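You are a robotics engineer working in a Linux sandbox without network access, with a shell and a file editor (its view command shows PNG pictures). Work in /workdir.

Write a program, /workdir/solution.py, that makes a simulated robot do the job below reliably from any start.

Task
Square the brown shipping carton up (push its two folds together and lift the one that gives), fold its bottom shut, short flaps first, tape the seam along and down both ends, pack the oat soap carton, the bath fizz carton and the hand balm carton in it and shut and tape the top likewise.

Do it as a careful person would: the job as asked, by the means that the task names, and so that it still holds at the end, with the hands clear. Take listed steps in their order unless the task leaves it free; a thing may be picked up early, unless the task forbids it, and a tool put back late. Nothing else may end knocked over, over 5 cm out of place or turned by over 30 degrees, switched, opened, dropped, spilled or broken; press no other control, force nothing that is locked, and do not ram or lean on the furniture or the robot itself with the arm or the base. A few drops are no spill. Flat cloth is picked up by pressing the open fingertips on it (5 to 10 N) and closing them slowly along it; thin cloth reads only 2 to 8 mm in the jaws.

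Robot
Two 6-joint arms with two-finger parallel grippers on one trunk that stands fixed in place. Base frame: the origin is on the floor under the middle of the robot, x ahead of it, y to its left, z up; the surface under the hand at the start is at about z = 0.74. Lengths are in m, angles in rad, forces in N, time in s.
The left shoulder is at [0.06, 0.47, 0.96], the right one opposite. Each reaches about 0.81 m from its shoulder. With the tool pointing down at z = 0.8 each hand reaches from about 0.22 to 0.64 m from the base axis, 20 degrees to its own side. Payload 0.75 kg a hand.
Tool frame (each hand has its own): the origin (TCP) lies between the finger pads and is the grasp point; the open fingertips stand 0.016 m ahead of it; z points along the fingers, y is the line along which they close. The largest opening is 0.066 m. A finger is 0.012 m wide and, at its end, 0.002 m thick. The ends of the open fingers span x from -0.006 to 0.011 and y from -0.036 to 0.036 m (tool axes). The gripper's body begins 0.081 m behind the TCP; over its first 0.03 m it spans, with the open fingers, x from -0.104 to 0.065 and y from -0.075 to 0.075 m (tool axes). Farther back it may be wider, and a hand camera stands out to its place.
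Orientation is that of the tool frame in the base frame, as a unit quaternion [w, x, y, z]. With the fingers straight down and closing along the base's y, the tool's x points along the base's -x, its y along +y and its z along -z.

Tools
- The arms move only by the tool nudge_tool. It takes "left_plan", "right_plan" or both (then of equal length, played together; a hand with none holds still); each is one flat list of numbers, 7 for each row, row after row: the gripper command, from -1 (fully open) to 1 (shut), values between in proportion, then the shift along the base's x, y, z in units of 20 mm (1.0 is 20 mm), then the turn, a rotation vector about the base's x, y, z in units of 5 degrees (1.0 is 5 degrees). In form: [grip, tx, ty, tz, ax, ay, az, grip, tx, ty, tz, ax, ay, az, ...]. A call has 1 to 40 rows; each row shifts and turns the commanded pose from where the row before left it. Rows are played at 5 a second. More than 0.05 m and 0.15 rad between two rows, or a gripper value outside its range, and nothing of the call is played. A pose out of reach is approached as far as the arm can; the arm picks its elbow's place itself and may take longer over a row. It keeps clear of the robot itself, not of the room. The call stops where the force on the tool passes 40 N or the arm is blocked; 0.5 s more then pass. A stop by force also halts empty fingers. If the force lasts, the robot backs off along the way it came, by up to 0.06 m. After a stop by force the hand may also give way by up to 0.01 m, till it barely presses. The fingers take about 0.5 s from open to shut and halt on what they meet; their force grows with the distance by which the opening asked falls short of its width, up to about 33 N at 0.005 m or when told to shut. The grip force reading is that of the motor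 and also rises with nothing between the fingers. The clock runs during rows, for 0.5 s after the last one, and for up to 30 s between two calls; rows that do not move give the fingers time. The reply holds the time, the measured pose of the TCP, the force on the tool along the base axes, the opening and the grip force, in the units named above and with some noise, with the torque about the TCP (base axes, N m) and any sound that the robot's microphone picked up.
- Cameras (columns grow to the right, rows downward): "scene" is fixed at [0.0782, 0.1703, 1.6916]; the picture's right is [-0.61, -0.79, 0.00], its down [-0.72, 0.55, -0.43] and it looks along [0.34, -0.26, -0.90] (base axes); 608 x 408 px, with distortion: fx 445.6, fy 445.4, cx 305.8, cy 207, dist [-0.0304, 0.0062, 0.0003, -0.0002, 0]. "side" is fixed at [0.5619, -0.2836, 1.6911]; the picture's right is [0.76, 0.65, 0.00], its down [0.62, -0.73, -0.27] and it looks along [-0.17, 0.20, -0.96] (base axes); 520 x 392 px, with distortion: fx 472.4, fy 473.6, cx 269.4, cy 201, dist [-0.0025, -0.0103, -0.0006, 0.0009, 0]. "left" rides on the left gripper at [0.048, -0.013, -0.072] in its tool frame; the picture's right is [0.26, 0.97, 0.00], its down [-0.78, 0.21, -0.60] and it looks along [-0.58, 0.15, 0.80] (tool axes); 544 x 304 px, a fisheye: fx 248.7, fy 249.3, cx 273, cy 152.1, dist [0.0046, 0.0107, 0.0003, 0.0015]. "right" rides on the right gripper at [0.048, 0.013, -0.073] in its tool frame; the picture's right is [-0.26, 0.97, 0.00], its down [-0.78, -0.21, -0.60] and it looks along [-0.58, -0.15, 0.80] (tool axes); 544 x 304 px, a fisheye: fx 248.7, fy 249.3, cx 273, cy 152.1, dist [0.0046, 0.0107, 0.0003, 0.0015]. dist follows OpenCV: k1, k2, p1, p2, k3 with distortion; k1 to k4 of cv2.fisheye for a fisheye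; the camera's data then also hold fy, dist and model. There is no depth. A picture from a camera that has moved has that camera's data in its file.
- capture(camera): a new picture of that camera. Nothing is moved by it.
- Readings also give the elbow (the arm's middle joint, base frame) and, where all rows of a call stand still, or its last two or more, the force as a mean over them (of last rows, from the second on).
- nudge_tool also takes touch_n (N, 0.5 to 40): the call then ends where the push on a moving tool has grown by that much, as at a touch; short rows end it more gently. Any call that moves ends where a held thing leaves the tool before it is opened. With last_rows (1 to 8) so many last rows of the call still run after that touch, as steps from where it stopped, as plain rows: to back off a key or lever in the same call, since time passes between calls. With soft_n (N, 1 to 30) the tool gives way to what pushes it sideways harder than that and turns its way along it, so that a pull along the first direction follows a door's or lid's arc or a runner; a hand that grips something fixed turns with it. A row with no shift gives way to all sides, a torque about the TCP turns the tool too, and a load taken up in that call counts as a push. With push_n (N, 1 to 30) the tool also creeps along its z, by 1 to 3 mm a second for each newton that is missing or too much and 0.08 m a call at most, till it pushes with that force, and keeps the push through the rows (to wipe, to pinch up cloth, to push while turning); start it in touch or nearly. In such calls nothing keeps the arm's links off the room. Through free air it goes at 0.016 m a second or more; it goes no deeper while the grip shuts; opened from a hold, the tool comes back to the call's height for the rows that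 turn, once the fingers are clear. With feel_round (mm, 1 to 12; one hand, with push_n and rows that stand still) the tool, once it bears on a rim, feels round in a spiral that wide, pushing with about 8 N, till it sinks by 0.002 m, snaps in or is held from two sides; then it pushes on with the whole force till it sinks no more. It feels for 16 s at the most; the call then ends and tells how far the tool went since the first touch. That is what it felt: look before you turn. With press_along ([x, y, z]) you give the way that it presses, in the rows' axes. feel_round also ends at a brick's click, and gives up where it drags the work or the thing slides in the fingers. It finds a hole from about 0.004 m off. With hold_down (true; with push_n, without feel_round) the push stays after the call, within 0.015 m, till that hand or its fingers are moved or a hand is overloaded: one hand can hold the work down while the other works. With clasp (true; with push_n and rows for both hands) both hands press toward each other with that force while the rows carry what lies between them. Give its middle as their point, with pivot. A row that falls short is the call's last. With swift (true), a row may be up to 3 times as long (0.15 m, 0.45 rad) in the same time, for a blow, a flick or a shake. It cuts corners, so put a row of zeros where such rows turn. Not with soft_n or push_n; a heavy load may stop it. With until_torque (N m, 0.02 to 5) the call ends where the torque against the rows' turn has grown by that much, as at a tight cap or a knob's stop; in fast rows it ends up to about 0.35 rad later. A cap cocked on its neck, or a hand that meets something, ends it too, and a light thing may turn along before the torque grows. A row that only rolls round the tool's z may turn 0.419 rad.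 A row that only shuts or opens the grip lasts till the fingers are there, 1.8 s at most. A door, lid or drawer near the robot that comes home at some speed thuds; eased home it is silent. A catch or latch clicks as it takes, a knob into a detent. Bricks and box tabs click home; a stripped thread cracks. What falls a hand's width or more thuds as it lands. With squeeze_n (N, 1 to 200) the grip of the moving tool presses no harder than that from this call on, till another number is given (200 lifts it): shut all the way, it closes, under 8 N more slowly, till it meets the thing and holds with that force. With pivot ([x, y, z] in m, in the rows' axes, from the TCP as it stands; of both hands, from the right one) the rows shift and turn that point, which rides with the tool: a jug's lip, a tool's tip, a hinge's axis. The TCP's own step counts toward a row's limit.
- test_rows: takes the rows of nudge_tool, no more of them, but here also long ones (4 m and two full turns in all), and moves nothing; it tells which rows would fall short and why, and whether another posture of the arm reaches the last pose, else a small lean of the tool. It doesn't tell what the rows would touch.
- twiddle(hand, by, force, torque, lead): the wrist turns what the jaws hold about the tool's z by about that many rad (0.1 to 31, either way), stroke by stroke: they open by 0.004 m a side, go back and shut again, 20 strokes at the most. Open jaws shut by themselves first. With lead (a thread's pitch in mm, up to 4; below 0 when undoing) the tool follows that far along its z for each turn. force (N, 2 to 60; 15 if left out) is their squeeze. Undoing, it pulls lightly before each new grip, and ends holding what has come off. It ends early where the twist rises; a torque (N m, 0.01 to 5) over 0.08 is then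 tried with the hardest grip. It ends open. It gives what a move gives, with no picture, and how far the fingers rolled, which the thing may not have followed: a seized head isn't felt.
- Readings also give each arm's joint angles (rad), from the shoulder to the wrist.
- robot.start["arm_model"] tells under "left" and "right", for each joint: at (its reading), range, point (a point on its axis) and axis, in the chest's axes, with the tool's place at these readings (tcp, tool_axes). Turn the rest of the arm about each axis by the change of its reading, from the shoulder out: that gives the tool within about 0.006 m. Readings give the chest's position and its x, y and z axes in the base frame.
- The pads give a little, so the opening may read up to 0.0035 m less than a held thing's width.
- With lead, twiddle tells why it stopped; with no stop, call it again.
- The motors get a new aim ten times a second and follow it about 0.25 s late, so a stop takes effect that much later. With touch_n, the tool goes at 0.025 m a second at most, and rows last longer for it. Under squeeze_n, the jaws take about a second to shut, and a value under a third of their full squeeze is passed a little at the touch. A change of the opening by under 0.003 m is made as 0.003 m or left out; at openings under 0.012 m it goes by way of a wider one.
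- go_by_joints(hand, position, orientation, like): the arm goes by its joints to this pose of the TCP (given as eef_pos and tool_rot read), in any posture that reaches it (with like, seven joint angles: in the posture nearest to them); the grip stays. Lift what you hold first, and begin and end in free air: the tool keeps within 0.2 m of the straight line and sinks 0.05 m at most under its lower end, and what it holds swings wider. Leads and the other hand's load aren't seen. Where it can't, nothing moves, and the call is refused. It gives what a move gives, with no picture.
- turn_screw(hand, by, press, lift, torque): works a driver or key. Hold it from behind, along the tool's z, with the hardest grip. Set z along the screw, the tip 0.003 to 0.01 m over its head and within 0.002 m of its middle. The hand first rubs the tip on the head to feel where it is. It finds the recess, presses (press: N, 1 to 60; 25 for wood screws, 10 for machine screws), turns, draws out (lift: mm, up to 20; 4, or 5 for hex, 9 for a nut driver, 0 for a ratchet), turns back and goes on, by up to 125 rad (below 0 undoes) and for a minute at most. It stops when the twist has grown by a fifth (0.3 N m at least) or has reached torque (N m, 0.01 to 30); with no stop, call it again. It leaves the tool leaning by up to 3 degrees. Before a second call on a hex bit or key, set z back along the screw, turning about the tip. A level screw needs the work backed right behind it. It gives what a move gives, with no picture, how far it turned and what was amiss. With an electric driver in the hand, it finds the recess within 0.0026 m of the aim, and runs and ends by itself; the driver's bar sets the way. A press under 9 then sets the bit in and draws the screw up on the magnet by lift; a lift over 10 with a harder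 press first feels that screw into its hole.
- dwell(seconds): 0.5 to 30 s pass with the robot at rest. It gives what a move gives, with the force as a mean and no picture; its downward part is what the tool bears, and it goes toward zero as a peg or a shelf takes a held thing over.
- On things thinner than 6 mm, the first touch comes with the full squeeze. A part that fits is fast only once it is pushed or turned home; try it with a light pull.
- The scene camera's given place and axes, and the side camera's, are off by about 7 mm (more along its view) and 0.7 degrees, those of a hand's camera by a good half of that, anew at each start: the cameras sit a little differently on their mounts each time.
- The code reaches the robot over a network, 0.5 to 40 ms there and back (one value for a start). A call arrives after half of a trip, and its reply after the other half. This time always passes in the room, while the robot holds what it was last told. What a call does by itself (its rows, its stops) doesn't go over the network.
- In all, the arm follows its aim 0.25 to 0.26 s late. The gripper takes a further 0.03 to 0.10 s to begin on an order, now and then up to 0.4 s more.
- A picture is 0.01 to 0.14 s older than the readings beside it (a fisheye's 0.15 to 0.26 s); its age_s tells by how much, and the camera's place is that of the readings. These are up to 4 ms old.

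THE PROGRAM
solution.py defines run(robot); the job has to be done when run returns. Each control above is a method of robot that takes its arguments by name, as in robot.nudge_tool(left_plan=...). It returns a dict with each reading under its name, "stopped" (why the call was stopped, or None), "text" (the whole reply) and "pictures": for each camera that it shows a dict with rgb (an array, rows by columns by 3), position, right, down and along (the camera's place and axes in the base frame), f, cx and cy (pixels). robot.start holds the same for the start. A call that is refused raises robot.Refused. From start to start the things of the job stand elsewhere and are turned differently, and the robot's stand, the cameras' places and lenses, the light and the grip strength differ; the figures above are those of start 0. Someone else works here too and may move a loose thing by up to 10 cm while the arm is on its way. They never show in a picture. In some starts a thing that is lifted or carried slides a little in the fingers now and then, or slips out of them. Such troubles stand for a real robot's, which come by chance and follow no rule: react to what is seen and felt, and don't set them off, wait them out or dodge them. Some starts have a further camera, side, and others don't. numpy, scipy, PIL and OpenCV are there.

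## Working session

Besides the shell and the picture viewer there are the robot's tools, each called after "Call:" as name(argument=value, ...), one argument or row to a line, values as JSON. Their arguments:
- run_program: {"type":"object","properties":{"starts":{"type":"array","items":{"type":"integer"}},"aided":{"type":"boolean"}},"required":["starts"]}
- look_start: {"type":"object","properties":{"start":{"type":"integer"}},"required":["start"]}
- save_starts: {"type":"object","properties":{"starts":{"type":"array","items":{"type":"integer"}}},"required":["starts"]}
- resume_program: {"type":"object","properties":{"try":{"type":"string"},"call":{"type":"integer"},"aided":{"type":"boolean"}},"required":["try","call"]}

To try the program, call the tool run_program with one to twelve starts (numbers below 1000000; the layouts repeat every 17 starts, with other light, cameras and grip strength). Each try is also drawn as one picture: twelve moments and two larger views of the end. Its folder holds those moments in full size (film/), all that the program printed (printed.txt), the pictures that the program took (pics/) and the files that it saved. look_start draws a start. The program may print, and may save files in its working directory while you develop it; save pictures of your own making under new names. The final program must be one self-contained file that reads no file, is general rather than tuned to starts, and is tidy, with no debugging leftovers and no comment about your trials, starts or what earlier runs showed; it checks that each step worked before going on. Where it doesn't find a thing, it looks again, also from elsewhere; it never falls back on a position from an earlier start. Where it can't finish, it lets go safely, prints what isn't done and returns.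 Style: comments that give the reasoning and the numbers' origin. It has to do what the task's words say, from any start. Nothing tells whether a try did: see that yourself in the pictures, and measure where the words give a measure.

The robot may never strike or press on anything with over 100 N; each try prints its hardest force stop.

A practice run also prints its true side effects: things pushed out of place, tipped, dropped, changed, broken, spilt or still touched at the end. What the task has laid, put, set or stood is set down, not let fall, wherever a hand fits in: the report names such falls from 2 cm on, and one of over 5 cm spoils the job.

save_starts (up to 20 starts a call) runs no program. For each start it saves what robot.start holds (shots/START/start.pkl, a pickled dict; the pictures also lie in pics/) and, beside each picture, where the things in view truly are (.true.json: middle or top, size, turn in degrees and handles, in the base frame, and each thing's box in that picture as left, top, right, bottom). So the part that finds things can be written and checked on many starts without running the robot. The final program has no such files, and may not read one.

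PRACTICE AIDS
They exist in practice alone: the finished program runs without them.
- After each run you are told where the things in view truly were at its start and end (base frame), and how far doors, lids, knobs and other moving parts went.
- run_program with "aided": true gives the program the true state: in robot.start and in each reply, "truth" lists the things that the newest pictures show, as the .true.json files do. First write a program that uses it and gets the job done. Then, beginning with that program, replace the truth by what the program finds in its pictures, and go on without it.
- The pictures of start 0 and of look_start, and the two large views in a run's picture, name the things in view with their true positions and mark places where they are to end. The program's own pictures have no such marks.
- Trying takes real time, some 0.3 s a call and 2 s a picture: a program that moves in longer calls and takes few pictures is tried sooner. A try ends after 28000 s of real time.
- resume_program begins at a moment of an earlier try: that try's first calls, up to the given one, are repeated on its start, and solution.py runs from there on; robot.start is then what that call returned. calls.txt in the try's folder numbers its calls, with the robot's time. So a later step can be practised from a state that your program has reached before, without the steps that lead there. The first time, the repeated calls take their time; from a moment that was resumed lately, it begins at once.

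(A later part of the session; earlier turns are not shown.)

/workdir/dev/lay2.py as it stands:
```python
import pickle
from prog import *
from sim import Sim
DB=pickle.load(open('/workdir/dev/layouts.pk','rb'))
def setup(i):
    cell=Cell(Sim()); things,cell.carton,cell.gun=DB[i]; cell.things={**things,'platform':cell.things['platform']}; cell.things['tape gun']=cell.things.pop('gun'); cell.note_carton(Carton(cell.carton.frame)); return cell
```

```bash
cd /workdir; cat src/64_flaps.py src/66_taping.py
```

```text
# ======================================================================================
# Folding the flaps. Aims are given in the frame of the carton's mouth, at the hinges' height.
# Opposite flaps are pushed at the same time, so that the light carton stays where it is.
# ======================================================================================

def on_flap(hinge, out, angle, radius, off, force):
    """A point `off` a flap's outer face and a force square onto it, at an angle in degrees."""
    along = np.cos(angle * DEG) * Z - np.sin(angle * DEG) * out
    normal = np.cos(angle * DEG) * out + np.sin(angle * DEG) * Z
    return hinge + radius * along + off * normal, -force * normal


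def at_short_flap(arm, angle, off=0.003, force=0.0, gap=None, radius=0.05):
    """The inner finger on the flap. The outer one passes down just outside the end wall."""
    gap = gap or np.interp(angle, (100, 130), (WIDEST, 0.054))
    out, R = arm.side * X, slanted(90 + 90 * arm.side, 22, 90 * arm.side)
    point, push = on_flap(HALF_LENGTH * out - UNDER * Z, out, angle, radius, off, force)
    return Aim(point + gap / 2 * R[:, 1] * np.sign(R[:, 1] @ out), R, gap, push)


def tucking(cell):
    return [Way(arm, [at_short_flap(arm, 0, 0.03, radius=0.11), *(at_short_flap(arm, angle, 0.015) for angle in (0, 60, 130)),
                      at_short_flap(arm, 90, 0.06)], spins=EITHER_WAY) for arm in cell.arms]


def at_long_flap(arm, angle, off=0.006, force=0.0, radius=0.055):
    """The left hand, shut, has the far flap. The right one's open fingers keep the carton straight."""
    out = -arm.side * Y
    point, push = on_flap(HALF_WIDTH * out, out, angle, radius, off, force)
    return Aim(point, slanted(90, 28, 180), WIDEST, push) if arm.side > 0 else Aim(point, slanted(-55, 35), 0, push)


# The left hand astride the seam, holding both flaps for the tape to begin; then waiting
# aside; then pinning the carton beside the tape.
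ASTRIDE = Aim(vec(-0.04, 0, CARD / 2), slanted(-35, 35), WIDEST)
ASIDE = Aim(vec(-0.01, 0.12, 0.06), slanted(-70, 48), WIDEST)
PINNING = ASIDE.but(tip=vec(0, 0.047, CARD / 2))


def folding(cell):
    after = {cell.left: [ASTRIDE, ASTRIDE.shifted(0.04 * Z), ASIDE, PINNING], cell.right: []}
    return [Way(arm, [at_long_flap(arm, 0, 0.035, radius=0.1), *(at_long_flap(arm, angle, 0.015) for angle in (0, 45, 90)),
                      *after[arm]]) for arm in cell.arms]


def at_the_mouth(cell, ways):
    """The same ways in the carton's own frame."""
    return [replace(way, aims=[aim.shifted(cell.carton.rim * Z) for aim in way.aims]) for way in ways]


def closing_needs(cell):
    return Needs(at_the_mouth(cell, [taping(cell), *folding(cell), *tucking(cell)]),
                 cell.carton.frame.local(cell.carton.outline()), on_table(0.36, -0.13, -32 * DEG))


def stand_at_the_mouth(cell, ways):
    stance = stand_by(cell, *at_the_mouth(cell, ways))
    stance.site = cell.carton.mouth
    return stance


def tuck(cell):
    """Fold the short flaps in so far that they spring back to level, where they let the long ones pass.

    They come back by 60 to 70 degrees. So from 130 degrees on, each hand pinches its flap against
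    the end wall: first to a gap that means 160 degrees, and if that proves too little, closer.
    """
    for closest in 0.022, 0.016, 0.011:
        stance = stand_at_the_mouth(cell, tucking(cell))
        stance.move({arm: at_short_flap(arm, 0, 0.016) for arm in cell.arms}, rest=2)
        cell.trim(*cell.arms)
        for angles in (0, 10, 20, 30, 45), (60, 75, 90), (100, 110, 120, 130):
            stance.move({arm: [at_short_flap(arm, angle, force=min(4, angle / 5)) for angle in angles] for arm in cell.arms},
                        step=0.005, rest=2)
            cell.trim(*cell.arms, tries=1, within=0.004)
        for angle, gap in zip((140, 148, 155, 160), np.geomspace(0.046, closest, 4)):
            stance.move({arm: at_short_flap(arm, angle, gap=gap) for arm in cell.arms}, step=0.004, rest=3, squeeze_n=12)
        stance.move({arm: at_short_flap(arm, 130) for arm in cell.arms}, step=0.006, rest=2)
        stance.move({way.arm: [at_short_flap(way.arm, 90, 0.02), way.aims[-1], way.aims[0]] for way in tucking(cell)}, step=0.01)
        locate(cell, cell.carton.but(flaps=TUCKED))
        if cell.carton.flaps[:2].min() > 83 * DEG:
            return
    raise Trouble("the short flaps do not stay down")


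def fold(cell):
    """Fold the long flaps down. They spring back, so the left hand stays on them."""
    left, right = cell.arms
    stance = stand_at_the_mouth(cell, folding(cell))
    stance.move({arm: at_long_flap(arm, 0, 0.014) for arm in cell.arms}, rest=2)
    cell.trim(left, right)
    for angles in (0, 8, 16), (23, 30), (40, 50), (60, 70), (80, 90):
        stance.move({arm: [at_long_flap(arm, angle, force=np.clip((angle - rest) / 3, 0, 6)) for angle in angles]
                     for arm, rest in zip((right, left), cell.carton.flaps[2:] / DEG)}, step=0.005, rest=2)
        cell.trim(left, right, tries=1, within=0.003)
    for arm in cell.arms:
        arm.bias = np.zeros(6)
    # The right hand shuts to make room, and pins the carton while the left one slides astride.
    stance.move({right: at_long_flap(right, 90, CARD / 2, 4, 0.047).but(gap=0), left: at_long_flap(left, 90, force=5)}, step=0.004, rest=2)
    stance.move({right: at_long_flap(right, 90, CARD / 2, 12, 0.047).but(gap=0)})
    lightly = ASTRIDE.but(push=-4 * Z).shifted(0.004 * Z)
    stance.move({left: [lightly.but(gap=0).shifted(vec(0.01, 0.02, 0)), lightly.but(gap=0.04), lightly]}, step=0.004, turn=3 * DEG, rest=2)
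    cell.trim(left, within=0.006, only=stance.site.R @ Y)
    left.bias = np.zeros(6)
    stance.move({left: ASTRIDE.but(push=-14 * Z)}, rest=2)
    cell.bear(left, Z)
    stance.move({right: [at_long_flap(right, 90, 0.02, 0, 0.04).but(gap=0),
                         at_long_flap(right, 90, 0.1, radius=-0.02).shifted(0.06 * X)]}, step=0.012)
    cell.note_carton(cell.carton.but(flaps=SHUT))
    locate(cell, cell.carton)
    if cell.carton.flaps[2:].min() < 80 * DEG:
        raise Trouble("a long flap is not down")
# ======================================================================================
# The tape gun. Gripped at the front of its handle, it swings down between the pads until
# the handle meets the hand's bracket. So it stands upright under a slanting hand.
# ======================================================================================

def gun_grip(droop, along=0.0, across=0.0, deeper=0.0):
    """The gun's frame in the tool's axes, by its droop in degrees and its shift in the fingers."""
    R = Ry(-droop * DEG) @ Rx(np.pi)
    return Frame(-R @ vec(along - 0.185, HANDLE[1] + across, -0.017 - deeper), R)


FLAT, DROOP = 3, 49  # degrees: as the gun is picked up, and at the stop
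HANGING = gun_grip(DROOP)
ROLL_RIMS = np.vstack([ring(0.054, ROLL + 0.026 * Z), ring(0.054, ROLL - 0.024 * Z)])
GUN_POINTS = np.vstack([*(block.skin() for block in gun_blocks(BASE)[1:]), ROLL_RIMS[:, 0]])


def at_the_gun(cell, hanging=(DROOP,)):
    """The way in the lying gun's frame, from above down to the grip. On the last part of it the
    gun's nose rests on the table and the gun turns in the fingers."""
    def aim(tilt, droop, up=0.0):
        hand = Frame(up * Z, Ry(tilt * DEG)) @ gun_grip(droop, *hanging[1:]).inverse()
        return Aim(hand.p, hand.R)

    turning = [aim(tilt, FLAT + (hanging[0] - FLAT) * (tilt / 28) ** 1.5, 0.0001 * tilt) for tilt in (28, 21, 14, 7, 0)]
    return Way(cell.right, [aim(28, hanging[0], 0.06), *turning], (0, 6, -6, 12, -12), touches=("tape gun",))


def spot_gun(cell):
    near, views = cell.things["tape gun"][0].frame.p, []
    for reach in 0.21, 0.3, 0.4, 0.5:
        for _ in range(2):
            views += cell.look(cell.right, near, 0.2 + 0.4 * reach, views)
        gun = find_gun(views, near, reach)
        if gun:
            return cell.note_gun(on_table(*gun.p[:2], gun.yaw, GUN_HEIGHT))
    raise Trouble("cannot find the tape gun")


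def hold_gun(cell):
    """See how the gun sits in the hand, and from now on aim with its roller."""
    right, view = cell.right, View(cell, cell.right)
    shape = np.vstack([GUN_SHAPE, ROLL_RIMS])
    numbers, found, _ = max((fit(lambda *n: (view.hand @ gun_grip(*n)).world(shape), (DROOP, along, 0, 0), (4, 0.008, 0.001, 0.005),
                                 tones([view]), (16, 12, 8, 5, 3)) for along in (0, -0.012, 0.012)), key=lambda result: result[1])
    cell.hanging = numbers if found > 0.3 else (DROOP,)
    grip = gun_grip(*cell.hanging)
    right.contact, right.load, right.held = grip.p, (grip(*GUN_MIDDLE), GUN_WEIGHT), grip.world(GUN_POINTS)
    if found <= 0.3 or abs(numbers[0] - DROOP) > 10 or length(numbers[1:]) > 0.015:
        raise Trouble("the tape gun does not sit well in the hand")
    return grip


def fetch_gun(cell):
    right = cell.right
    spot_gun(cell)
    way = at_the_gun(cell)
    grasp = way.aims[-1].but(gap=0.05)
    stance = Stance(cell, cell.gun, replace(way, aims=[grasp.shifted(0.09 * Z), *way.aims[::-1]]))
    still_there(View(cell, right), cell.gun, GUN_SHAPE, "tape gun")
    stance.move({right: grasp.shifted(0.04 * Z)}, rest=2)
    cell.trim(right)
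    stance.move({right: grasp}, step=0.008, rest=2)
    cell.trim(right)
    cell.grip(right, 0, squeeze_n=16)  # half the full squeeze lets the gun's own weight turn it
    if not 0.015 < right.gap < 0.028:
        raise Trouble("the fingers missed the tape gun's handle")
    del cell.things["tape gun"]
    cell.home, cell.hanging = cell.home or cell.gun, (DROOP,)
    right.cargo, right.held, right.put_back = "tape gun", HANGING.world(GUN_POINTS), partial(return_gun, cell)
    stance.move({right: way.aims[::-1]}, step=0.008, rest=5)
    cell.grip(right, 0, squeeze_n=200)
    hold_gun(cell)


def return_gun(cell):
    """Lay the gun down where it belongs, and see that it lies there."""
    right, way = cell.right, at_the_gun(cell, cell.hanging)
    _, style, bend = cell.judge(way, cell.home)
    aims = [aim.within(cell.home, *style) for aim in way.aims]
    cell.travel({right: (aims[0], bend)})
    cell.trim(right, tries=1)
    cell.move({right: aims[1:3]}, step=0.008, rest=0)
    right.contact, right.load = np.zeros(3), None
    cell.move({right: aims[3:]}, step=0.006, rest=2)
    cell.trim(right, only=Z)
    right.forget_held()
    cell.note_gun(cell.home)
    cell.grip(right, 0.05)
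    cell.move({right: right.aim.shifted(0.09 * Z)}, step=0.012)
    spot_gun(cell)
    # Half of the 5 cm and 30 degrees that count as out of place, since the gun is used twice.
    if length(cell.gun(*GUN_MIDDLE) - cell.home(*GUN_MIDDLE)) < 0.024 and abs(wrapped(cell.gun.yaw - cell.home.yaw)) < 14 * DEG:
        cell.home = None


def tidy_gun(cell):
    fetch_gun(cell)
    return_gun(cell)


def roller_at(u, z, lean=0.0, push=(0, 0), grip=HANGING):
    """The aim that has the roller there, over the seam. The gun leans (degrees) toward -u."""
    hand = Frame(vec(u, 0, z), Ry((90 - lean) * DEG) @ Rx(90 * DEG)) @ grip.inverse()
    return Aim(hand.p, hand.R, 0.0, vec(push[0], 0, push[1]))


# On the far wall the gun leans so far that the roll clears the carton's edge. The blade meets
# the tape at a lean of about 48 degrees.
LEANING = 54


def taping(cell):
    stages = ((0.17, -0.03, 0), (0.145, -0.05, 0), (0.126, 0.016, 0), (0, 0.016, 0), (-0.1, 0.016, 0), (-0.1, 0.016, 25),
              (-0.1, 0.016, LEANING), (-0.13, -0.055, LEANING), (-0.15, -0.06, 40), (-0.15, 0.03, 40))
    return Way(cell.right, [roller_at(*stage) for stage in stages], holds=HANGING.world(GUN_POINTS))


def run_tape(cell):
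    """Roll the tape up one end wall, along the seam and down the other end wall, and cut it.

    It sticks only where the roller has pressed it with some 5 N. The left hand weighs the carton
    down against that, and steps aside once the first 60 mm of tape keep the flaps down.
    """
    left, right = cell.arms
    stance = Stance(cell, cell.carton.mouth, taping(cell))
    stance.styles[left] = 0, 0
    grip, wall, top = hold_gun(cell), END + ROLLER, CARD / 2 + ROLLER
    pressed = wall - 0.011  # where the roller reads when it presses, as the gun gives in the fingers

    def lead(arm, aims, exact=None, bearing=None, step=0.005):
        # Until it is cut, the tape ties the gun to the carton. So the stroke goes on after a
        # hitch, and the pictures tell afterwards whether it has to be done again.
        try:
            stance.move({arm: aims}, step=step, turn=(2.5 if arm is right else 5) * DEG, rest=2)
            if exact is not None:
                cell.trim(arm, within=0.003, only=stance.site.R @ exact)
            if bearing is not None:
                cell.bear(arm, stance.site.R @ bearing)
        except Trouble as trouble:
            if right.held is None:
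                raise
            print(f"While taping: {trouble}")
            return False
        return True

    def roll_to(*stages, **options):
        return lead(right, [roller_at(*stage, grip=grip) for stage in stages], **options)

    stance.move({right: roller_at(wall + 0.02, -0.052, grip=grip), left: ASTRIDE.but(push=-20 * Z)}, step=0.005, rest=2)
    cell.trim(right)
    roll_to((wall, -0.052), (pressed, -0.048, 0, (-4.8, 0)), bearing=X)
    roll_to((pressed, -0.04, 0, (-4.8, 2)), (pressed, -0.003, 0, (-4.5, 2)), exact=Z)
    # A roller that presses on a corner jumps off it to either side, so corners are taken lightly.
    # If it still slips back down the wall, it comes down farther in.
    for inset in 0.02, 0.035, 0.05:
        roll_to((wall, top + 0.006, 0, (-2, 2)), exact=Z)
        roll_to((END - inset, top + 0.006, 0, (-1, 0)), exact=X)
        lead(left, ASTRIDE.but(push=-13 * Z))
        if roll_to((END - inset, top, 0, (-1, -8)), bearing=Z):
            break
    roll_to((0.045, top, 0, (-2, -8)), exact=X, bearing=Z)
    lead(left, [ASTRIDE, ASTRIDE.shifted(0.04 * Z)], step=0.01)
    left.bias = np.zeros(6)
    lead(left, ASIDE, step=0.015)
    for u in -0.02, -0.088:
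        roll_to((u, top, 0, (-2, -8)), exact=X, bearing=Z)
    roll_to(*((-0.09, top, lean, (0, -7)) for lean in np.linspace(10, LEANING, 5)), bearing=Z)
    lead(left, [PINNING.shifted(0.01 * Z), PINNING, PINNING.but(push=-10 * Z)], bearing=Z, step=0.008)
    roll_to((0.002 - END, top, LEANING, (-1, -7)), exact=X)
    roll_to((-wall - 0.003, top - 0.003, LEANING, (-1, 0)), exact=X)
    lead(left, PINNING.but(push=-20 * Z))
    roll_to((-wall - 0.002, -0.008, LEANING, (0, -1)), exact=Z)
    roll_to((-pressed, -0.008, LEANING, (4.3, -1)), bearing=X)
    roll_to((-pressed, -0.039, LEANING, (4.3, -2)), exact=Z)
    # Raising the handle brings the blade down on the taut tape. Any lower on the wall, the
    # roll would meet the carton's edge first; in case it still does, the second try is higher.
    cell.sounds = ""
    for z, lean in itertools.product((-0.041, -0.031), range(50, 28, -3)):
        roll_to((-pressed, z, lean, (3.5, -2)))
        if "snap" in cell.sounds:
            break
    roll_to((-wall, z, lean), (-0.155, -0.055, lean), (-0.155, 0.06, 30), step=0.012)
    lead(left, [PINNING, PINNING.shifted(0.05 * Z)], step=0.01)
    if "snap" not in cell.sounds:
        raise Trouble("the tape was not heard to be cut")


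def tape_holds(cell):
    """Whether stuck tape, which is deep orange, covers the seam and 30 mm of both end walls."""
    mouth, views = cell.carton.mouth, []
    for arm in cell.arms:
        views += cell.look(arm, mouth(arm.side * 0.07, 0, 0), 0.25, side=mouth.R @ vec(arm.side, 0, 1.1), cone=0.35)
    walls = [(vec(side * END, 0, -down), side * X) for side in (-1, 1) for down in (0.01, 0.02, 0.03)]
    for spot, normal in walls + [(vec(u, 0, CARD / 2), Z) for u in np.linspace(-0.1, 0.1, 11)]:
        across = mouth.world(spot + np.outer((-0.008, 0, 0.008, -0.05, -0.042, 0.042, 0.05), Y))
        contrasts = [0]
        for view in views:
            (warmth,), (valid,) = view.read(view.warmth, view.pixels(across)[None])
            if unit(view.eye.p - across[1]) @ mouth.R @ normal > 0.15 and valid[:3].all() and valid[3:].any():
                contrasts.append(np.median(warmth[:3]) - np.median(warmth[3:][valid[3:]]))
        if max(contrasts) < 0.2:
            return False
    return True


def seal(cell):
    fold(cell)
    fetch_gun(cell)
    run_tape(cell)
    return_gun(cell)
    locate(cell, cell.carton.but(taped=True))
    if not tape_holds(cell):
        raise Trouble("the tape does not cover the seam and both ends")
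    cell.sealed.append(cell.carton.posture)
```

```bash
cd /workdir; cat src/68_packing.py src/80_job.py; cat dev/hooks.py
```

```text
# ======================================================================================
# Packing. Only the left hand reaches the goods and only the right one the carton's inside,
# so each pack is handed on by way of a spot on the table.
# ======================================================================================

STAGING = Frame(vec(-0.21, -0.03, 0), Rz(90 * DEG))  # in the carton's frame
GENTLY = 9  # newtons: a hard grip would dent the packs

# The hand (187 x 150 mm) is wider than the carton. Its rail goes in along u, and it slants so
# that the bracket stays above the far flap. That leaves room for two packs side by side, with
# the third on top, all clear of the circles that the short flaps will sweep.
# For each pack: the fingertips' last place in the carton's frame, the hand's slant, and how
# far down the fingers hold the pack.
BERTHS = {"oat soap carton": (vec(-0.031, 0.038, 0.039), 25, 0.013),
          "bath fizz carton": (vec(0.029, 0.038, 0.039), 25, 0.017),
          "hand balm carton": (vec(0.0, 0.016, 0.066), 10, 0.018)}


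def at_the_good(arm, name, half, slant, depth=0.02, along=0.0):
    """The way down to a pack, in a frame at its middle. The first aim gives a good view of it."""
    grip = Aim(vec(along, 0, half[2] - depth), slanted(0, slant), min(WIDEST, 2 * half[1] + 0.016))
    return Way(arm, [grip.shifted(grip.R @ vec(0.02, 0, -0.1)), grip.shifted((depth + 0.015) * Z), grip], touches=(name,))


def at_the_berth(cell, name, half):
    """The right hand's ways to the pack and into the carton.

    It grips the pack so far off its middle that this ends 6 mm short of the far wall. On the
    way down, first the pack keeps off the far flap's edge, then the rail off the short flap's,
    and then the pack off its neighbour.
    """
    (u, v, z), slant, depth = BERTHS[name]
    middle = min(v, HALF_WIDTH - CARD / 2 - 0.006 - half[0])
    shy, aside = min(middle, 0.012), 0.005 * np.sign(u)
    tips = ((u - aside, v - shy, 0.24), (u - aside, v - shy, 0.18), (u - aside, v, 0.15), (u - aside, v, 0.088),
            (u + aside, v, 0.075), (u + aside, v, z), (u, v, z))
    return (at_the_good(cell.right, name, half, slant, depth, v - middle),
            Way(cell.right, [Aim(vec(*tip), slanted(90, slant)) for tip in tips]))


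def packing_needs(cell):
    ways = []
    for name, (_, size) in GOODS.items():
        staged = Frame(STAGING(0, 0, size[2] / 2), STAGING.R)
        fetching, stowing = at_the_berth(cell, name, size / 2)
        ways += [stowing] + [replace(way, aims=[aim.within(staged) for aim in way.aims], touches=("carton", *GOODS))
                             for way in (fetching, replace(at_the_good(cell.left, name, size / 2, 15), swivels=EITHER_WAY))]
    spot = Block(vec(-0.075, -0.035, 0), vec(0.075, 0.035, 0.01), STAGING)
    return Needs(ways, np.vstack([cell.carton.frame.local(cell.carton.outline()), spot.skin()]), on_table(0.37, -0.26, -90 * DEG))


def spot_good(cell, name):
    """Find a pack on the table, near where it was last: with the nearer hand, then with both."""
    near, views = cell.things[name][0].frame.p, []
    arms = sorted(cell.arms, key=lambda arm: length(arm.shoulder - near))
    floor = TABLE + BOARD[2] * (cell.things["board"][0].distance(near) < 0.03)
    for reach, lookers in (0.06, arms[:1] * 2), (0.15, arms), (0.25, arms), (0.4, arms):
        for arm in lookers:
            views += cell.look(arm, near, 0.2 + reach / 2, views)
        good = find_good(views, name, near, reach, floor, cell.carton.frame.world(cell.carton.shape()))
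        if good:
            cell.things[name] = [good]
            return good
    raise Trouble(f"cannot find the {name}")


def either_end(cell, way, frame):
    """A pack is the same from both ends: the ease of the better one, and the frame turned to it."""
    return max(((min(1, cell.judge(way, site)[0]), site) for site in (frame, Frame(frame.p, frame.R @ Rz(np.pi)))),
               key=lambda choice: choice[0])


def pick_up(cell, name, way, site):
    """Grip a pack and lift it. Returns its frame in the tool's axes."""
    arm, half = way.arm, cell.things[name][0].half
    stance = Stance(cell, site, way)
    stance.site = still_there(View(cell, arm), site, cuboid(2 * half), name)
    for aim, step in zip(way.aims[1:], (0.02, 0.008)):
        stance.move({arm: aim}, step=step, rest=2)
        cell.trim(arm)
    cell.grip(arm, 0, squeeze_n=GENTLY)
    if abs(arm.gap - 2 * half[1]) > 0.006:
        raise Trouble(f"the fingers missed the {name}")
    grip = arm.frame.inverse() @ stance.site
    del cell.things[name]
    arm.cargo, arm.held, arm.put_back = name, Block(-half, half, grip).skin(), partial(set_down, cell, way, stance.site, half, grip)
    cell.move({arm: arm.aim.shifted(0.07 * Z)}, step=0.012)
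    return grip


def let_go(cell, arm, half, grip):
    """Open the fingers just enough, and note where that leaves the pack."""
    cell.things[arm.cargo] = [Block(-half, half, arm.frame @ grip)]
    arm.forget_held()
    cell.grip(arm, min(WIDEST, 2 * half[1] + 0.012))


def set_down(cell, way, site, half, grip):
    arm, (_, near, down) = way.arm, (aim.but(gap=0) for aim in way.aims)
    cell.travel({arm: (down.shifted(0.07 * Z).within(site), cell.judge(way, site)[2])})
    for aim, step in (near, 0.012), (down.shifted(0.001 * Z), 0.006):
        cell.move({arm: aim.within(site)}, step=step, rest=2)
        cell.trim(arm)
    let_go(cell, arm, half, grip)
    cell.move({arm: arm.aim.shifted(0.08 * Z)}, rest=0)


def stage(cell, name):
    """The left hand takes a pack to the staging spot, with the least slant that reaches both."""
    good = cell.things[name][0]
    spot = cell.carton.frame @ Frame(STAGING(0, 0, good.half[2]), STAGING.R)
    choices = []
    for slant in 0, 15, 25, 35:
        way = at_the_good(cell.left, name, good.half, slant)
        (first, source), (second, goal) = either_end(cell, way, good.frame), either_end(cell, way, spot)
        choices.append((min(first, second) - slant / 200, way, source, goal))
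    _, way, source, goal = max(choices, key=lambda choice: choice[0])
    set_down(cell, way, goal, good.half, pick_up(cell, name, way, source))


def stow(cell, name, fetching, stowing, site):
    """The right hand takes a pack into the carton."""
    right, half = cell.right, cell.things[name][0].half
    grip = pick_up(cell, name, fetching, site)
    stance = stand_by(cell, stowing)
    cell.trim(right)
    stance.move({right: stowing.aims[1:5]}, step=0.01, rest=2)
    cell.trim(right, only=stance.site.R @ X)
    stance.move({right: stowing.aims[5:]}, step=0.005, rest=2)
    let_go(cell, right, half, grip)
    stance.move({right: [stowing.aims[k].but(gap=right.aim.gap) for k in (3, 0)]}, step=0.012, rest=0)
    locate(cell, cell.carton)


def lies_inside(cell, name):
    """Whether the pack's colour shows on the carton's floor, seen from straight above."""
    carton = cell.carton
    views = cell.look(cell.right, carton.frame(0, 0, 0.05), 0.3, cone=0.15)
    found = patches(painted(views, GOODS[name][0]), carton.frame.p, 0.12, TABLE + 0.05)
    return any((np.abs(carton.frame.local(patch.mean(0))[:2]) < (HALF_LENGTH, HALF_WIDTH)).all() for patch in found)


def pack(cell, name):
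    """Take a pack one leg further: to the staging spot, into the carton, or off the list."""
    if cell.carton.blocks()[0].distance(cell.things[name][0].frame.p) < 0.05 and lies_inside(cell, name):
        del cell.things[name]
        return cell.packed.append(name)
    good = spot_good(cell, name)
    fetching, stowing = at_the_berth(cell, name, good.half)
    ease, site = either_end(cell, fetching, good.frame)
    if min(ease, cell.judge(stowing, cell.carton.frame)[0]) < 0.15:
        bring(cell, packing_needs(cell))
    if ease < 0.15:
        stage(cell, name)
    else:
        stow(cell, name, fetching, stowing, site)
# ======================================================================================
# The job
# ======================================================================================

def close(cell):
    bring(cell, closing_needs(cell))
    if cell.carton.flaps[:2].min() < 83 * DEG and cell.carton.flaps[2:].max() < 15 * DEG:
        tuck(cell)
    seal(cell)


def steps_left(cell):
    """What is still to do, judged by what was last seen: pairs of a description and a step."""
    carton = cell.carton
    early = carton is None or carton.posture in ("flat", "lying")
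    steps = (("finding the things", take_stock, carton is None),
             ("squaring the carton up", square, early and (not carton or carton.posture == "flat" or abs(carton.skew) > 12 * DEG)),
             ("standing it on its top", roll, early),
             ("closing its bottom", close, "bottom up" not in cell.sealed),
             ("turning it over", roll, early or carton.posture != "upright"),
             *((f"packing the {name}", partial(pack, name=name), name not in cell.packed) for name in GOODS),
             ("closing its top", close, "upright" not in cell.sealed),
             ("putting the tape gun back", tidy_gun, cell.home is not None))
    return [(what, step) for what, step, due in steps if due]


def back_off(cell):
    """Take all force off, draw both hands back and up, and put back what they hold."""
    ways = {}
    for arm in cell.arms:
        arm.bias = np.zeros(6)
        pinching = arm.held is None and arm.gap > arm.aim.gap + 0.003
        here = Aim(arm.tip, arm.frame.R, min(WIDEST, arm.gap + 0.015) if pinching else arm.aim.gap)
        out = np.zeros(3)
        if cell.carton:
            # A hand at a wall's outside leaves it sideways first; any other goes straight up.
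            point = cell.carton.frame.local(arm.frame(*arm.contact))
            out = cell.carton.frame.R @ (np.sign(point) * (np.abs(point) > (HALF_LENGTH - 0.004, HALF_WIDTH - 0.004, np.inf)))
        ways[arm] = [here, here.shifted(0.02 * out + 0.005 * Z),
                     here.shifted(0.02 * out + np.clip(TABLE + 0.24 - arm.frame(*arm.contact)[2], 0.005, 0.2) * Z)]
    cell.move(ways, step=0.01)
    for arm in cell.arms:
        if arm.put_back:
            arm.put_back()


def possible_states(cell):
    """What the carton may look like after a step that went wrong."""
    carton, frame, skew = cell.carton, cell.carton.frame, cell.carton.skew
    if carton.posture in ("flat", "lying"):
        return [carton, Carton(frame), Carton(frame, "bottom up", skew=skew),
                *(Carton(frame, "lying", skew=angle * DEG) for angle in (5, 20, 35, 50, 65))]
    if cell.sealed and carton.posture != "upright":
        return [carton, Carton(frame, "on its side"), Carton(frame, "upright")]
    flaps = (0, 0, 0, 0), (90, 90, 0, 0), (60, 60, 0, 0), (90, 90, 25, 25), (90, 90, 90, 90)
    return [carton, *(Carton(frame, carton.posture, DEG * vec(*angles), skew) for angles in flaps),
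            Carton(frame, carton.posture, SHUT, skew, taped=True)]


def recover(cell):
    back_off(cell)
    if cell.carton:
        locate(cell, *possible_states(cell))
    if cell.home:
        spot_gun(cell)


def attempt(what, step, cell):
    """Whether a step went through. A fit to pictures that show too little ends in a ValueError."""
    try:
        step(cell)
    except (Trouble, ValueError) as trouble:
        print(f"Trouble while {what}: {trouble}")
        return False
    return True


def run(robot):
    cell, rounds, in_order = Cell(robot), Counter(), True
    # After trouble, the next round goes to finding out how things stand.
    while steps_left(cell) and max(rounds.values(), default=0) < 14:
        what, step = steps_left(cell)[0]
        rounds[what] += 1
        in_order = attempt(what, step if in_order else recover, cell)
    for _ in range(3):
        in_order = in_order or attempt("letting go", back_off, cell)
        in_order = in_order and attempt("clearing the hands", lambda cell: cell.park(*cell.arms), cell)
        if in_order:
            break
    undone = [what for what, _ in steps_left(cell)]
    print("Not done: " + "; ".join(undone) if undone else "The carton is packed and taped shut.")
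"""dev only: logging, saved views, marks"""
import prog,pickle,time,os,traceback,sys
from prog import *
np.set_printoptions(precision=4,suppress=True,linewidth=200)
S=dict(n=0,truth={},fresh=set(),t=0,views=0)
LOG=open('log.txt','a')
def log(*a): print(*a,file=LOG); LOG.flush()
def f(v,n=0): return '['+' '.join(f'{a:.{n}f}' for a in np.atleast_1d(v))+']'
def state(a): return f"{a.name[0]}{f(a.tip,3)} e{f(-a.miss[:3]*1e3)}{f(turn_of(a.frame.R@a.aim.R.T)/DEG)} F{f(a.force)} w{a.gap*1e3:.0f}"
def who():
    fr=sys._getframe(2)
    while fr.f_code.co_name in('move','call','travel','follow','roll_to','trim','grip','park','__init__','<lambda>','<genexpr>','<listcomp>') and fr.f_back: fr=fr.f_back
    return f'{fr.f_code.co_name}:{fr.f_lineno}'
def carton():
    o=[]
    for k,t in sorted(S['truth'].items()):
        if k not in S['fresh']: continue
        if k=='C': o.append(f"C{t['centre']} y{t['yaw']:.0f} t{t['tilt']:.0f}")
        elif not k.startswith('C') and ('gun' in k or S.get('goods')) and 'board' not in k: o.append(f"{k[:4]}{t['centre']} y{t.get('yaw',0):.0f} t{t.get('tilt',0):.0f}")
        elif k.startswith('C ') and 'now' in t: o.append(k.split()[1][:1]+k.split()[2][0].upper()+f"{t['now']:.0f}")
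    return ' '.join(o)
_call=Rig.call
def call(s,control,**k):
    w=who()
    try: r=_call(s,control,**k)
    except Trouble as e: log('REFUSED',w,e); raise
    S['n']+=1; S['t']=r.get('time',S['t']); S['fresh']=set()
    for t in r.get('truth') or []: n=t['name'].replace('brown shipping carton','C').strip(); S['truth'][n]=t; S['fresh'].add(n)
    arms=[a for a in s.arms if a.name+'_plan' in k or k.get('hand')==a.name]
    extra=[l for l in r['text'].split('\n') if not l.startswith(('left_','right_','chest','time','left joints','right joints','stop'))] if control!='capture' else [carton()]
    log(f"#{S['n']} {control[:2]} {w} t{S['t']:.0f}",' | '.join(state(a) for a in arms),r.get('stopped') or '',*extra)
    if control=='nudge_tool' and S.get('watch') and any(w.startswith(x) for x in S['watch']):
        p=_call(s,'capture',camera='scene'); S['n']+=1; cv2.imwrite(f"s{S['n']:04d}.png",p['pictures']['scene']['rgb'][...,::-1]); S['fresh']=set()
        for t in p.get('truth') or []: n=t['name'].replace('brown shipping carton','C').strip(); S['truth'][n]=t; S['fresh'].add(n)
        T=truth_site(S['truth'],s.carton.posture); M=s.carton.mouth; R=s.right; g=S['truth'].get('red tape gun')
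        log(f"      {S['n']} C",f(s.carton.frame.local(T.p)[:2]*1e3),f"{wrapped(T.yaw-M.yaw,np.pi)/DEG:.0f} t{S['truth']['C']['tilt']:.0f}",'R',f(M.local(R.frame(*R.contact))*1e3),f(R.force@M.R),'L',f(M.local(s.left.tip)*1e3),f(s.left.force@M.R),
            *(['gun err',f((g['centre']-(R.frame@gun_grip(*s.hanging))(-.1448,.0503,0))@M.R*1e3),f((g['handles'][0]-(R.frame@gun_grip(*s.hanging))(-.238,.033,0))@M.R*1e3)] if R.held is not None and g else []))
    return r
Rig.call=call
Rig.__getstate__=lambda s:{k:v for k,v in s.__dict__.items() if k!='robot'}
_init=View.__init__
def init(s,rig,arm,*a,**k):
    _init(s,rig,arm,*a,**k); s.truth={n:S['truth'][n] for n in S['fresh']}; s.n=S['n']; s.lag=(arm.q-arm.wanted,arm.slack.copy()); s.miss=arm.tip-arm.aim.tip
    pickle.dump(s,open(f"v{S['n']:04d}_{arm.name}.pkl",'wb'))
View.__init__=init
def peek(rig,cam='scene'):
    r=rig.call('capture',camera=cam); cv2.imwrite(f"s{S['n']:04d}.png",r['pictures'][cam]['rgb'][...,::-1])
def mark(name,obj): log(f"MARK {name} call {S['n']}"); pickle.dump((obj,{k:v for k,v in S.items() if k in('n','truth','fresh','t')}),open(f'mark_{name}.pk','wb'))
def unmark(path):
    obj,s=pickle.load(open(path,'rb')); S.update(s); return obj
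import glob,contextlib
def resume(robot,run,name):
    """the mark of that run whose joint readings match robot.start"""
    best=None
    for p in glob.glob(f'/workdir/runs/{run}*/mark_{name}.pk'):
        c,s=pickle.load(open(p,'rb'))
        d=sum(np.abs(np.delete(robot.start[a.name+'_joint angles'],2)-a.angles).sum() for a in c.arms)
        if best is None or d<best[0]: best=(d,c,s,p)
    d,c,s,p=best; S.update(s); c.robot=robot; log('resume',p,round(d,4)); assert d<.05
    c.things['platform']=Rig(robot).things['platform']
    return c
@contextlib.contextmanager
def guard(cell):
    try: yield
    except Trouble as e: log('TROUBLE',e); print('TROUBLE',e)
_fc=prog.find_carton
def truth_site(T,posture):
    t=T.get('C')
    if not t: return None
    F=on_table(*t['centre'][:2],t['yaw']*DEG)
    return F if posture in('flat','lying') else F@Frame((.077 if posture=='bottom up' else -.077)*Y,np.eye(3))
def find_carton(views,expected,*a,**k):
    t=time.time(); r=_fc(views,expected,*a,**k); c=r[0]; T=truth_site(S['truth'],c.posture)
    log(f"   find {c.posture} n{len(views)} {a} found {r[1]:.2f} at {f(c.frame.p[:2]*1e3)} {c.frame.yaw/DEG:.1f} off {f(expected.frame.local(c.frame.p)[:2]*1e3)} {wrapped(c.frame.yaw-expected.frame.yaw)/DEG:.1f}",f"truth {f(T.local(c.frame.p)[:2]*1e3)} {wrapped(c.frame.yaw-T.yaw,np.pi)/DEG:.1f}" if T else '',f'h{r[2]*1e3:.1f} skew {c.skew/DEG:.1f} flaps {f(c.flaps/DEG)} {time.time()-t:.1f}s'); return r
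prog.find_carton=find_carton
_fit=prog.fit_carton
def fit_carton(views,guess,spread):
    r=_fit(views,guess,spread); c=r[0]
    if spread<.005:
        T=truth_site(S['truth'],c.posture)
        log(f"   confirm {c.posture} found {r[1]:.2f} off {f(guess.frame.local(c.frame.p)[:2]*1e3,1)} {wrapped(c.frame.yaw-guess.frame.yaw)/DEG:.1f}",f"truth {f(T.local(c.frame.p)[:2]*1e3)} {wrapped(c.frame.yaw-T.yaw,np.pi)/DEG:.1f}" if T else '')
    return r
prog.fit_carton=fit_carton
_hg=prog.hold_gun
def hold_gun(cell):
    try: return _hg(cell)
    finally: log('   grip',f(np.r_[cell.hanging[0],np.array(cell.hanging[1:])*1e3],1))
prog.hold_gun=hold_gun

_st=prog.still_there
def still_there(view,frame,shape,name):
    try: r=_st(view,frame,shape,name)
    except Trouble:
        n,fd,_=fit(lambda *n:(frame@Frame(vec(*n[:3]),Rz(n[3]))).world(shape),np.zeros(4),(.003,.003,.001,DEG),tones([view]),(12,8,5,3)); log('   NOT there',name,f(n*1e3,1),round(fd,2)); raise
    t=S['truth'].get(name); log('   there',name[:4],f(frame.local(r.p)*1e3,1),f"{wrapped(r.yaw-frame.yaw)/DEG:.1f}",*(['truth',f((r.p-t['centre'])*1e3),f"{wrapped(r.yaw-t['yaw']*DEG,np.pi)/DEG:.1f}"] if t else [])); return r
prog.still_there=still_there
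T0=time.time()
def _print(*a): log('PRINT',*a); print(f"[#{S['n']} t{S['t']:.0f}]",*a)
def attempt(what,step,cell):
    name=getattr(step,'__name__','pack'); log('STEP',what,name,f'wall {time.time()-T0:.0f}s')
    if S.get('stop') and S['stop'](what,name,cell): mark('stop',cell); raise SystemExit
    try: step(cell); ok=True
    except Trouble as e: _print(f'Trouble while {what}: {e}'); ok=False; S['troubles']=S.get('troubles',0)+1
    except Exception: log(traceback.format_exc()); print(traceback.format_exc()[-400:]); mark('bug',cell); raise SystemExit
    peek(cell); mark(f"{S['n']}",cell)
    if S.get('troubles',0)>S.get('patience',4): raise SystemExit
    return ok
prog.attempt=attempt
def go(robot,cell=None,first=None,**k):
    """the job, from the start or from a mark; first = a step to do before"""
    S['troubles']=0; S.update(k); prog.print=_print
    if cell: prog.Cell=lambda r:cell
    try:
        if first and not attempt('first',first,cell): attempt('first',recover,cell)
        prog.run(robot)
    except SystemExit: print('stopped at',S['n'])
    print(f"calls {S['n']} t {S['t']:.0f} wall {time.time()-T0:.0f}")
for _n in ('tuck','fold','fetch_gun','run_tape'):
    def _w(cell,_f=getattr(prog,_n),_n=_n): _f(cell); log('DID',_n); mark(f"{S['n']}",cell)
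    setattr(prog,_n,_w)
```

```bash
cd /workdir; cat solution.py; W=230 ./st 066 | head -90
```

```text
import sys; sys.path.insert(0,'/workdir/dev')
from hooks import *
def run(robot):
    cell=Cell(robot); take_stock(cell); cell.park(cell.left); fetch_gun(cell); r=cell.right; mark('gun',cell)
    def to(*q,direct=True):
        q=vec(*q)*DEG; h=r.links(q)[0]
        try:
            if direct: cell.follow(r,[r.q,q],0)
            else: cell.travel({r:(Aim(h.p,h.R,0),1)})
            o=''
        except Trouble as e: o=str(e)[:50]
        print(f(q/DEG),f(r.q/DEG),f(r.force),f"t{S['t']:.1f}",o)
    to(60,20,60,-40,86,60,direct=False)
    to(89,31,52,-49,86,37); to(93,41,29,-45,101,36); to(78,27,28,-49,113,26)
    to(80,31,52,-49,86,37); to(80,41,29,-45,101,36); to(80,27,29,-45,101,36)
    to(80,31,52,-49,86,37); to(80,52,38,-45,101,36); to(80,38,38,-45,101,36)
    to(80,31,52,-49,86,37); to(80,45,55,-45,101,36); to(80,31,55,-45,101,36)
    to(80,31,52,-49,86,37); to(80,55,25,-45,101,36); to(80,50,25,-45,101,36); to(80,45,25,-45,101,36); to(80,40,25,-45,101,36)
   find flat n18 (0.22, 1.1519173063162575) found 0.81 at [378 -55] -85.3 off [-95 -22] 4.7  h3.1 skew 0.0 flaps [0 0 0 0] 1.8s
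#82 nu fetch_gun:1741 t89 r[0.449 -0.407 0.972] e[2 1 1][0 -0 0] F[2 0 -1] w50 
   there tape [-0.0 1.2 -0.1] 0.6
#86 nu fetch_gun:1743 t93 r[0.425 -0.500 0.791] e[1 -1 0][-0 -0 -0] F[0 -1 2] w50 
#87 nu fetch_gun:1745 t95 r[0.424 -0.500 0.751] e[0 -2 0][-0 -0 -0] F[-0 0 1] w50 
#88 nu fetch_gun:1746 t96 r[0.422 -0.497 0.750] e[-2 1 -1][0 1 0] F[-1 1 1] w50 
#89 nu fetch_gun:1746 t97 r[0.423 -0.498 0.750] e[-1 -0 -1][-0 0 0] F[-1 0 -1] w50 
#90 nu fetch_gun:1747 t100 r[0.425 -0.499 0.750] e[1 -0 -1][-0 -0 -1] F[-0 -0 -0] w24 
#91 nu fetch_gun:1753 t105 r[0.435 -0.499 0.894] e[-3 -1 -6][-0 1 0] F[1 -1 -6] w22 
#92 nu fetch_gun:1754 t106 r[0.434 -0.500 0.894] e[-3 -2 -6][-0 1 -0] F[0 1 -6] w22 
   grip [50.0 4.6 1.1 -0.9]
```

```bash
cd /workdir; cat st; cat dev/ld.py; cat dev/sites.py; cat dev/sim.py; cat dev/ed.py; ls runs | tail -30
```

```text
#!/bin/bash
# st run [lo hi]: compact log (no travel, no looks), optionally between call numbers
d=$(ls -d /workdir/runs/${1:-}* | tail -1)
awk -v lo=${2:-0} -v hi=${3:-99999} '/^#/{n=substr($1,2)+0} n>=lo&&n<=hi' $d/log.txt | grep -v " go \| ca init\|nu init\|nu look\|nu stand_by\|^MARK" | sed 's/ the commanded pose is now the measured one//' | cut -c1-${W:-170}
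import sys,os; sys.path.insert(0,'/workdir/dev'); os.makedirs('/tmp/dry',exist_ok=True); os.chdir('/tmp/dry')
from hooks import *
import glob
def rundirs(r): return sorted(glob.glob(f'/workdir/runs/{r}*'))
def last(): return sorted(glob.glob('/workdir/runs/*'),key=os.path.getmtime)[-1]
def load(d,name='survey'): return pickle.load(open(f'{d}/mark_{name}.pk','rb'))[0]
def views_of(d,lo=0,hi=9999): return [pickle.load(open(p,'rb')) for p in sorted(glob.glob(d+'/v0*.pkl')) if lo<=int(p.split('/')[-1][1:5])<=hi]
def truth_of(views): return {k:t for v in views for k,t in v.truth.items()}
def sheet(ims,cols,scale=1,name='/workdir/v/m.png'):
    ims=[cv2.resize(i,None,fx=scale,fy=scale,interpolation=cv2.INTER_AREA if scale<1 else cv2.INTER_CUBIC) for i in ims]
    H=max(i.shape[0] for i in ims);W=max(i.shape[1] for i in ims)
    ims=[cv2.copyMakeBorder(i,0,H-i.shape[0],0,W-i.shape[1],0) for i in ims]
    while len(ims)%cols: ims.append(np.zeros_like(ims[0]))
    cv2.imwrite(name,np.vstack([np.hstack(ims[i:i+cols]) for i in range(0,len(ims),cols)]))
def bgr(v,label=None):
    im=v.rgb[...,::-1].copy()
    if label is not None: cv2.putText(im,str(label),(4,16),0,.55,(0,255,255),1)
    return im
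def survey_data():
    for d in rundirs('042')+rundirs('043'):
        rig,views,P=load(d)
        for v in views: v.develop()
        yield d.split('start')[-1],rig,views,P,truth_of(views)
def fr(t): return Frame(vec(*t['centre']),Rz(t['yaw']*DEG))
def draw(v,shape,scale=1.5,im=None,col=(0,0,255),behind=()):
    if im is None: im=cv2.resize(v.rgb[...,::-1],None,fx=scale,fy=scale,interpolation=cv2.INTER_CUBIC)
    P=points_on(shape,*stations(shape,.005))[0]
    P=P[~hidden(v.eye.p,P,np.array([*shape,*behind]))&(v.eye.local(P)[:,2]>.02)]
    for u in v.pixels(P): cv2.circle(im,tuple(int(round(c*16)) for c in (u+.5)*scale-.5),12,col,-1,cv2.LINE_AA,4)
    return im
def why(cell,needs,site):
    o=[]
    for n_,way in enumerate(needs.ways):
        arm=way.arm; e,style,b=cell.judge(way,site); aims=[a.within(site,*style) for a in way.aims]
        room,b=arm.best_bend(aims); q=np.array([arm.solve(a.tip,a.R,b) for a in aims])-arm.errors[:6]
        m=np.minimum(q-LOWEST,HIGHEST-q); m[:,4]=np.minimum(m[:,4],abs(q[:,4])); k,j=np.unravel_index(m.argmin(),m.shape)
        w=[(room/10/DEG,f'{arm.name[0]}{n_}.{k}q{j+1}')]
        for k,a in enumerate(aims):
            P=arm.shape(arm.solve(a.tip,a.R,b),a.gap,way.holds,bare=.03)
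            w+=[(clearance(P,B)/.015,f'{arm.name[0]}{n_}.{k}-{n[:5]}') for n,B in cell.things.items() if n not in way.touches]
        o.append(min(w))
    o+=[(clearance(site.world(needs.swept),B)/.015,f'C-{n[:5]}') for n,B in cell.things.items() if n not in ('carton','table')]
    return ' '.join(f'{n}:{e:.1f}' for e,n in sorted(o)[:3] if e<1) or 'ok'
def fs(F): return f'({F.p[0]*1e3:.0f} {F.p[1]*1e3:.0f} {F.yaw/DEG:.0f})'
def plan_view(cell,extra=(),name='/workdir/v/m.png',ret=False):
    im=np.full((600,900,3),255,np.uint8); px=lambda p:(int(350-p[1]*700),int(600-p[0]*700))
    for n,B in cell.things.items():
        if n=='table': continue
        for b in B:
            for p in b.skin(.01):
                if p[2]>.735: cv2.circle(im,px(p),0,(0,0,0) if p[2]<.77 else(190,190,190),-1)
    for P,col in extra:
        for p in P: cv2.circle(im,px(p),1,col,-1)
    if ret: return im
    cv2.imwrite(name,im)
exec(open('/workdir/dev/ld.py').read())
from lay2 import *
def mock_bring(cell,needs,means=clasping,least=.15,tag=''):
    o=''
    for _ in range(5):
        now=cell.ease(needs,cell.carton.frame)
        site,best=choose_site(cell,needs,means) if now<.55 else (None,0)
        if now>max(least,.6*best) or best<least: break
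        cell.note_carton(cell.carton.but(frame=site)); o+='>'
    e=cell.ease(needs,cell.carton.frame)
    print(f' {tag}{o}{fs(cell.carton.frame)} {e:.2f}',why(cell,needs,cell.carton.frame) if e<.5 else '',f'[best {best:.2f}]' if e<least else '',end='',flush=True); return e>least
for i in map(int,sys.argv[1:]):
    cell=setup(i); print(i,end=':'); t=time.time()
    n=squaring_needs(cell)
    if not mock_bring(cell,n,dragging,.4,'sq'):
        mock_bring(cell,Needs(clasping(cell,cell.carton.frame),Carton(BASE).outline(),n.usual),dragging,tag='dr'); mock_bring(cell,n,tag='sq')
    cell.note_carton(Carton(cell.carton.frame,'lying',skew=5*DEG)); mock_bring(cell,rolling(cell),tag='roll')
    cell.note_carton(Carton(cell.carton.frame@Frame(vec(.007,-.02,0),np.eye(3)),'bottom up')); mock_bring(cell,closing_needs(cell),tag='close')
    cell.note_carton(cell.carton.but(flaps=SHUT)); mock_bring(cell,rolling(cell),tag='turn')
    cell.note_carton(Carton(cell.carton.frame,'upright')); mock_bring(cell,closing_needs(cell),tag='close')
    print(f' {time.time()-t:.0f}s')
"""a robot that does just what it is told (for dry runs)"""
from prog import *
class Sim:
    class Refused(Exception): pass
    def __init__(s,rig=None):
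        s.arms=[Arm('left'),Arm('right')]; s.gap={}
        for i,a in enumerate(s.arms):
            a.angles=rig.arms[i].angles.copy() if rig else a.solve(vec(.33,-.15*a.side,1.),DOWN); a.ordered=rig.arms[i].ordered if rig else a.links(a.angles)[0]; a.gap=rig.arms[i].gap if rig else .066
        s.start=s.reply()
    def reply(s):
        r={'time':0,'stopped':None,'text':''}
        for a in s.arms: r.update({a.name+'_eef_pos':tcp_of(a.links(a.angles)[0]),a.name+'_wrist_force':[0,0,0],a.name+'_width':a.gap,a.name+'_joint angles':np.insert(a.angles,2,0)})
        return r
    def nudge_tool(s,**k):
        for a in s.arms:
            rows=np.reshape(k.get(a.name+'_plan',[]),(-1,7)); assert len(rows)<=40
            for row in rows:
                assert length(row[1:4])*.02<.05 and length(row[4:])*5*DEG<.15,row
                R=turned(row[4:]*5*DEG)@a.ordered.R; a.ordered=Frame(tcp_of(a.ordered)+row[1:4]*.02+.016*R[:,2],R); a.gap=(1-row[0])*.033
                a.angles=min((a.solve(a.ordered.p,R,b) for b in (1,-1)),key=lambda q:np.abs(q-a.angles).sum())
        return s.reply()
    def dwell(s,**k): return s.reply()
    def go_by_joints(s,hand,position,orientation,like):
        a=s.arms[hand=='right']; a.angles=np.delete(like,2); a.ordered=a.links(a.angles)[0]; return s.reply()
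    def capture(s,camera): return dict(s.reply(),pictures={camera:dict(rgb=np.zeros((304,544,3),np.uint8),f=249,fy=249,cx=273,cy=152,dist=[0]*4)})
def sub(path,old,new,n=1):
    path='/workdir/src/'+path if not path.startswith('/') else path
    s=open(path).read(); assert s.count(old)>=1,(path,old); assert n!=1 or s.count(old)==1,(path,old,s.count(old)); open(path,'w').write(s.replace(old,new))
def between(path,a,b,new):
    """replace from the start of a up to the start of b"""
    path='/workdir/src/'+path if not path.startswith('/') else path
    s=open(path).read(); assert s.count(a)==1,(a,s.count(a)); i=s.index(a); j=s.index(b,i) if b else len(s); open(path,'w').write(s[:i]+new+s[j:])
044_start8
045_start13
046_start13
047_start13
048_start13
049_start13
050_start13
051_start13
052_start13
053_start13
054_start13
055_start8
056_start8
057_start8
058_start8
059_start8
060_start8
061_start8
062_start8
063_start8
064_start0
064_start13
064_start2
065_start0
065_start11
065_start13
065_start15
065_start2
065_start5
066_start0
```

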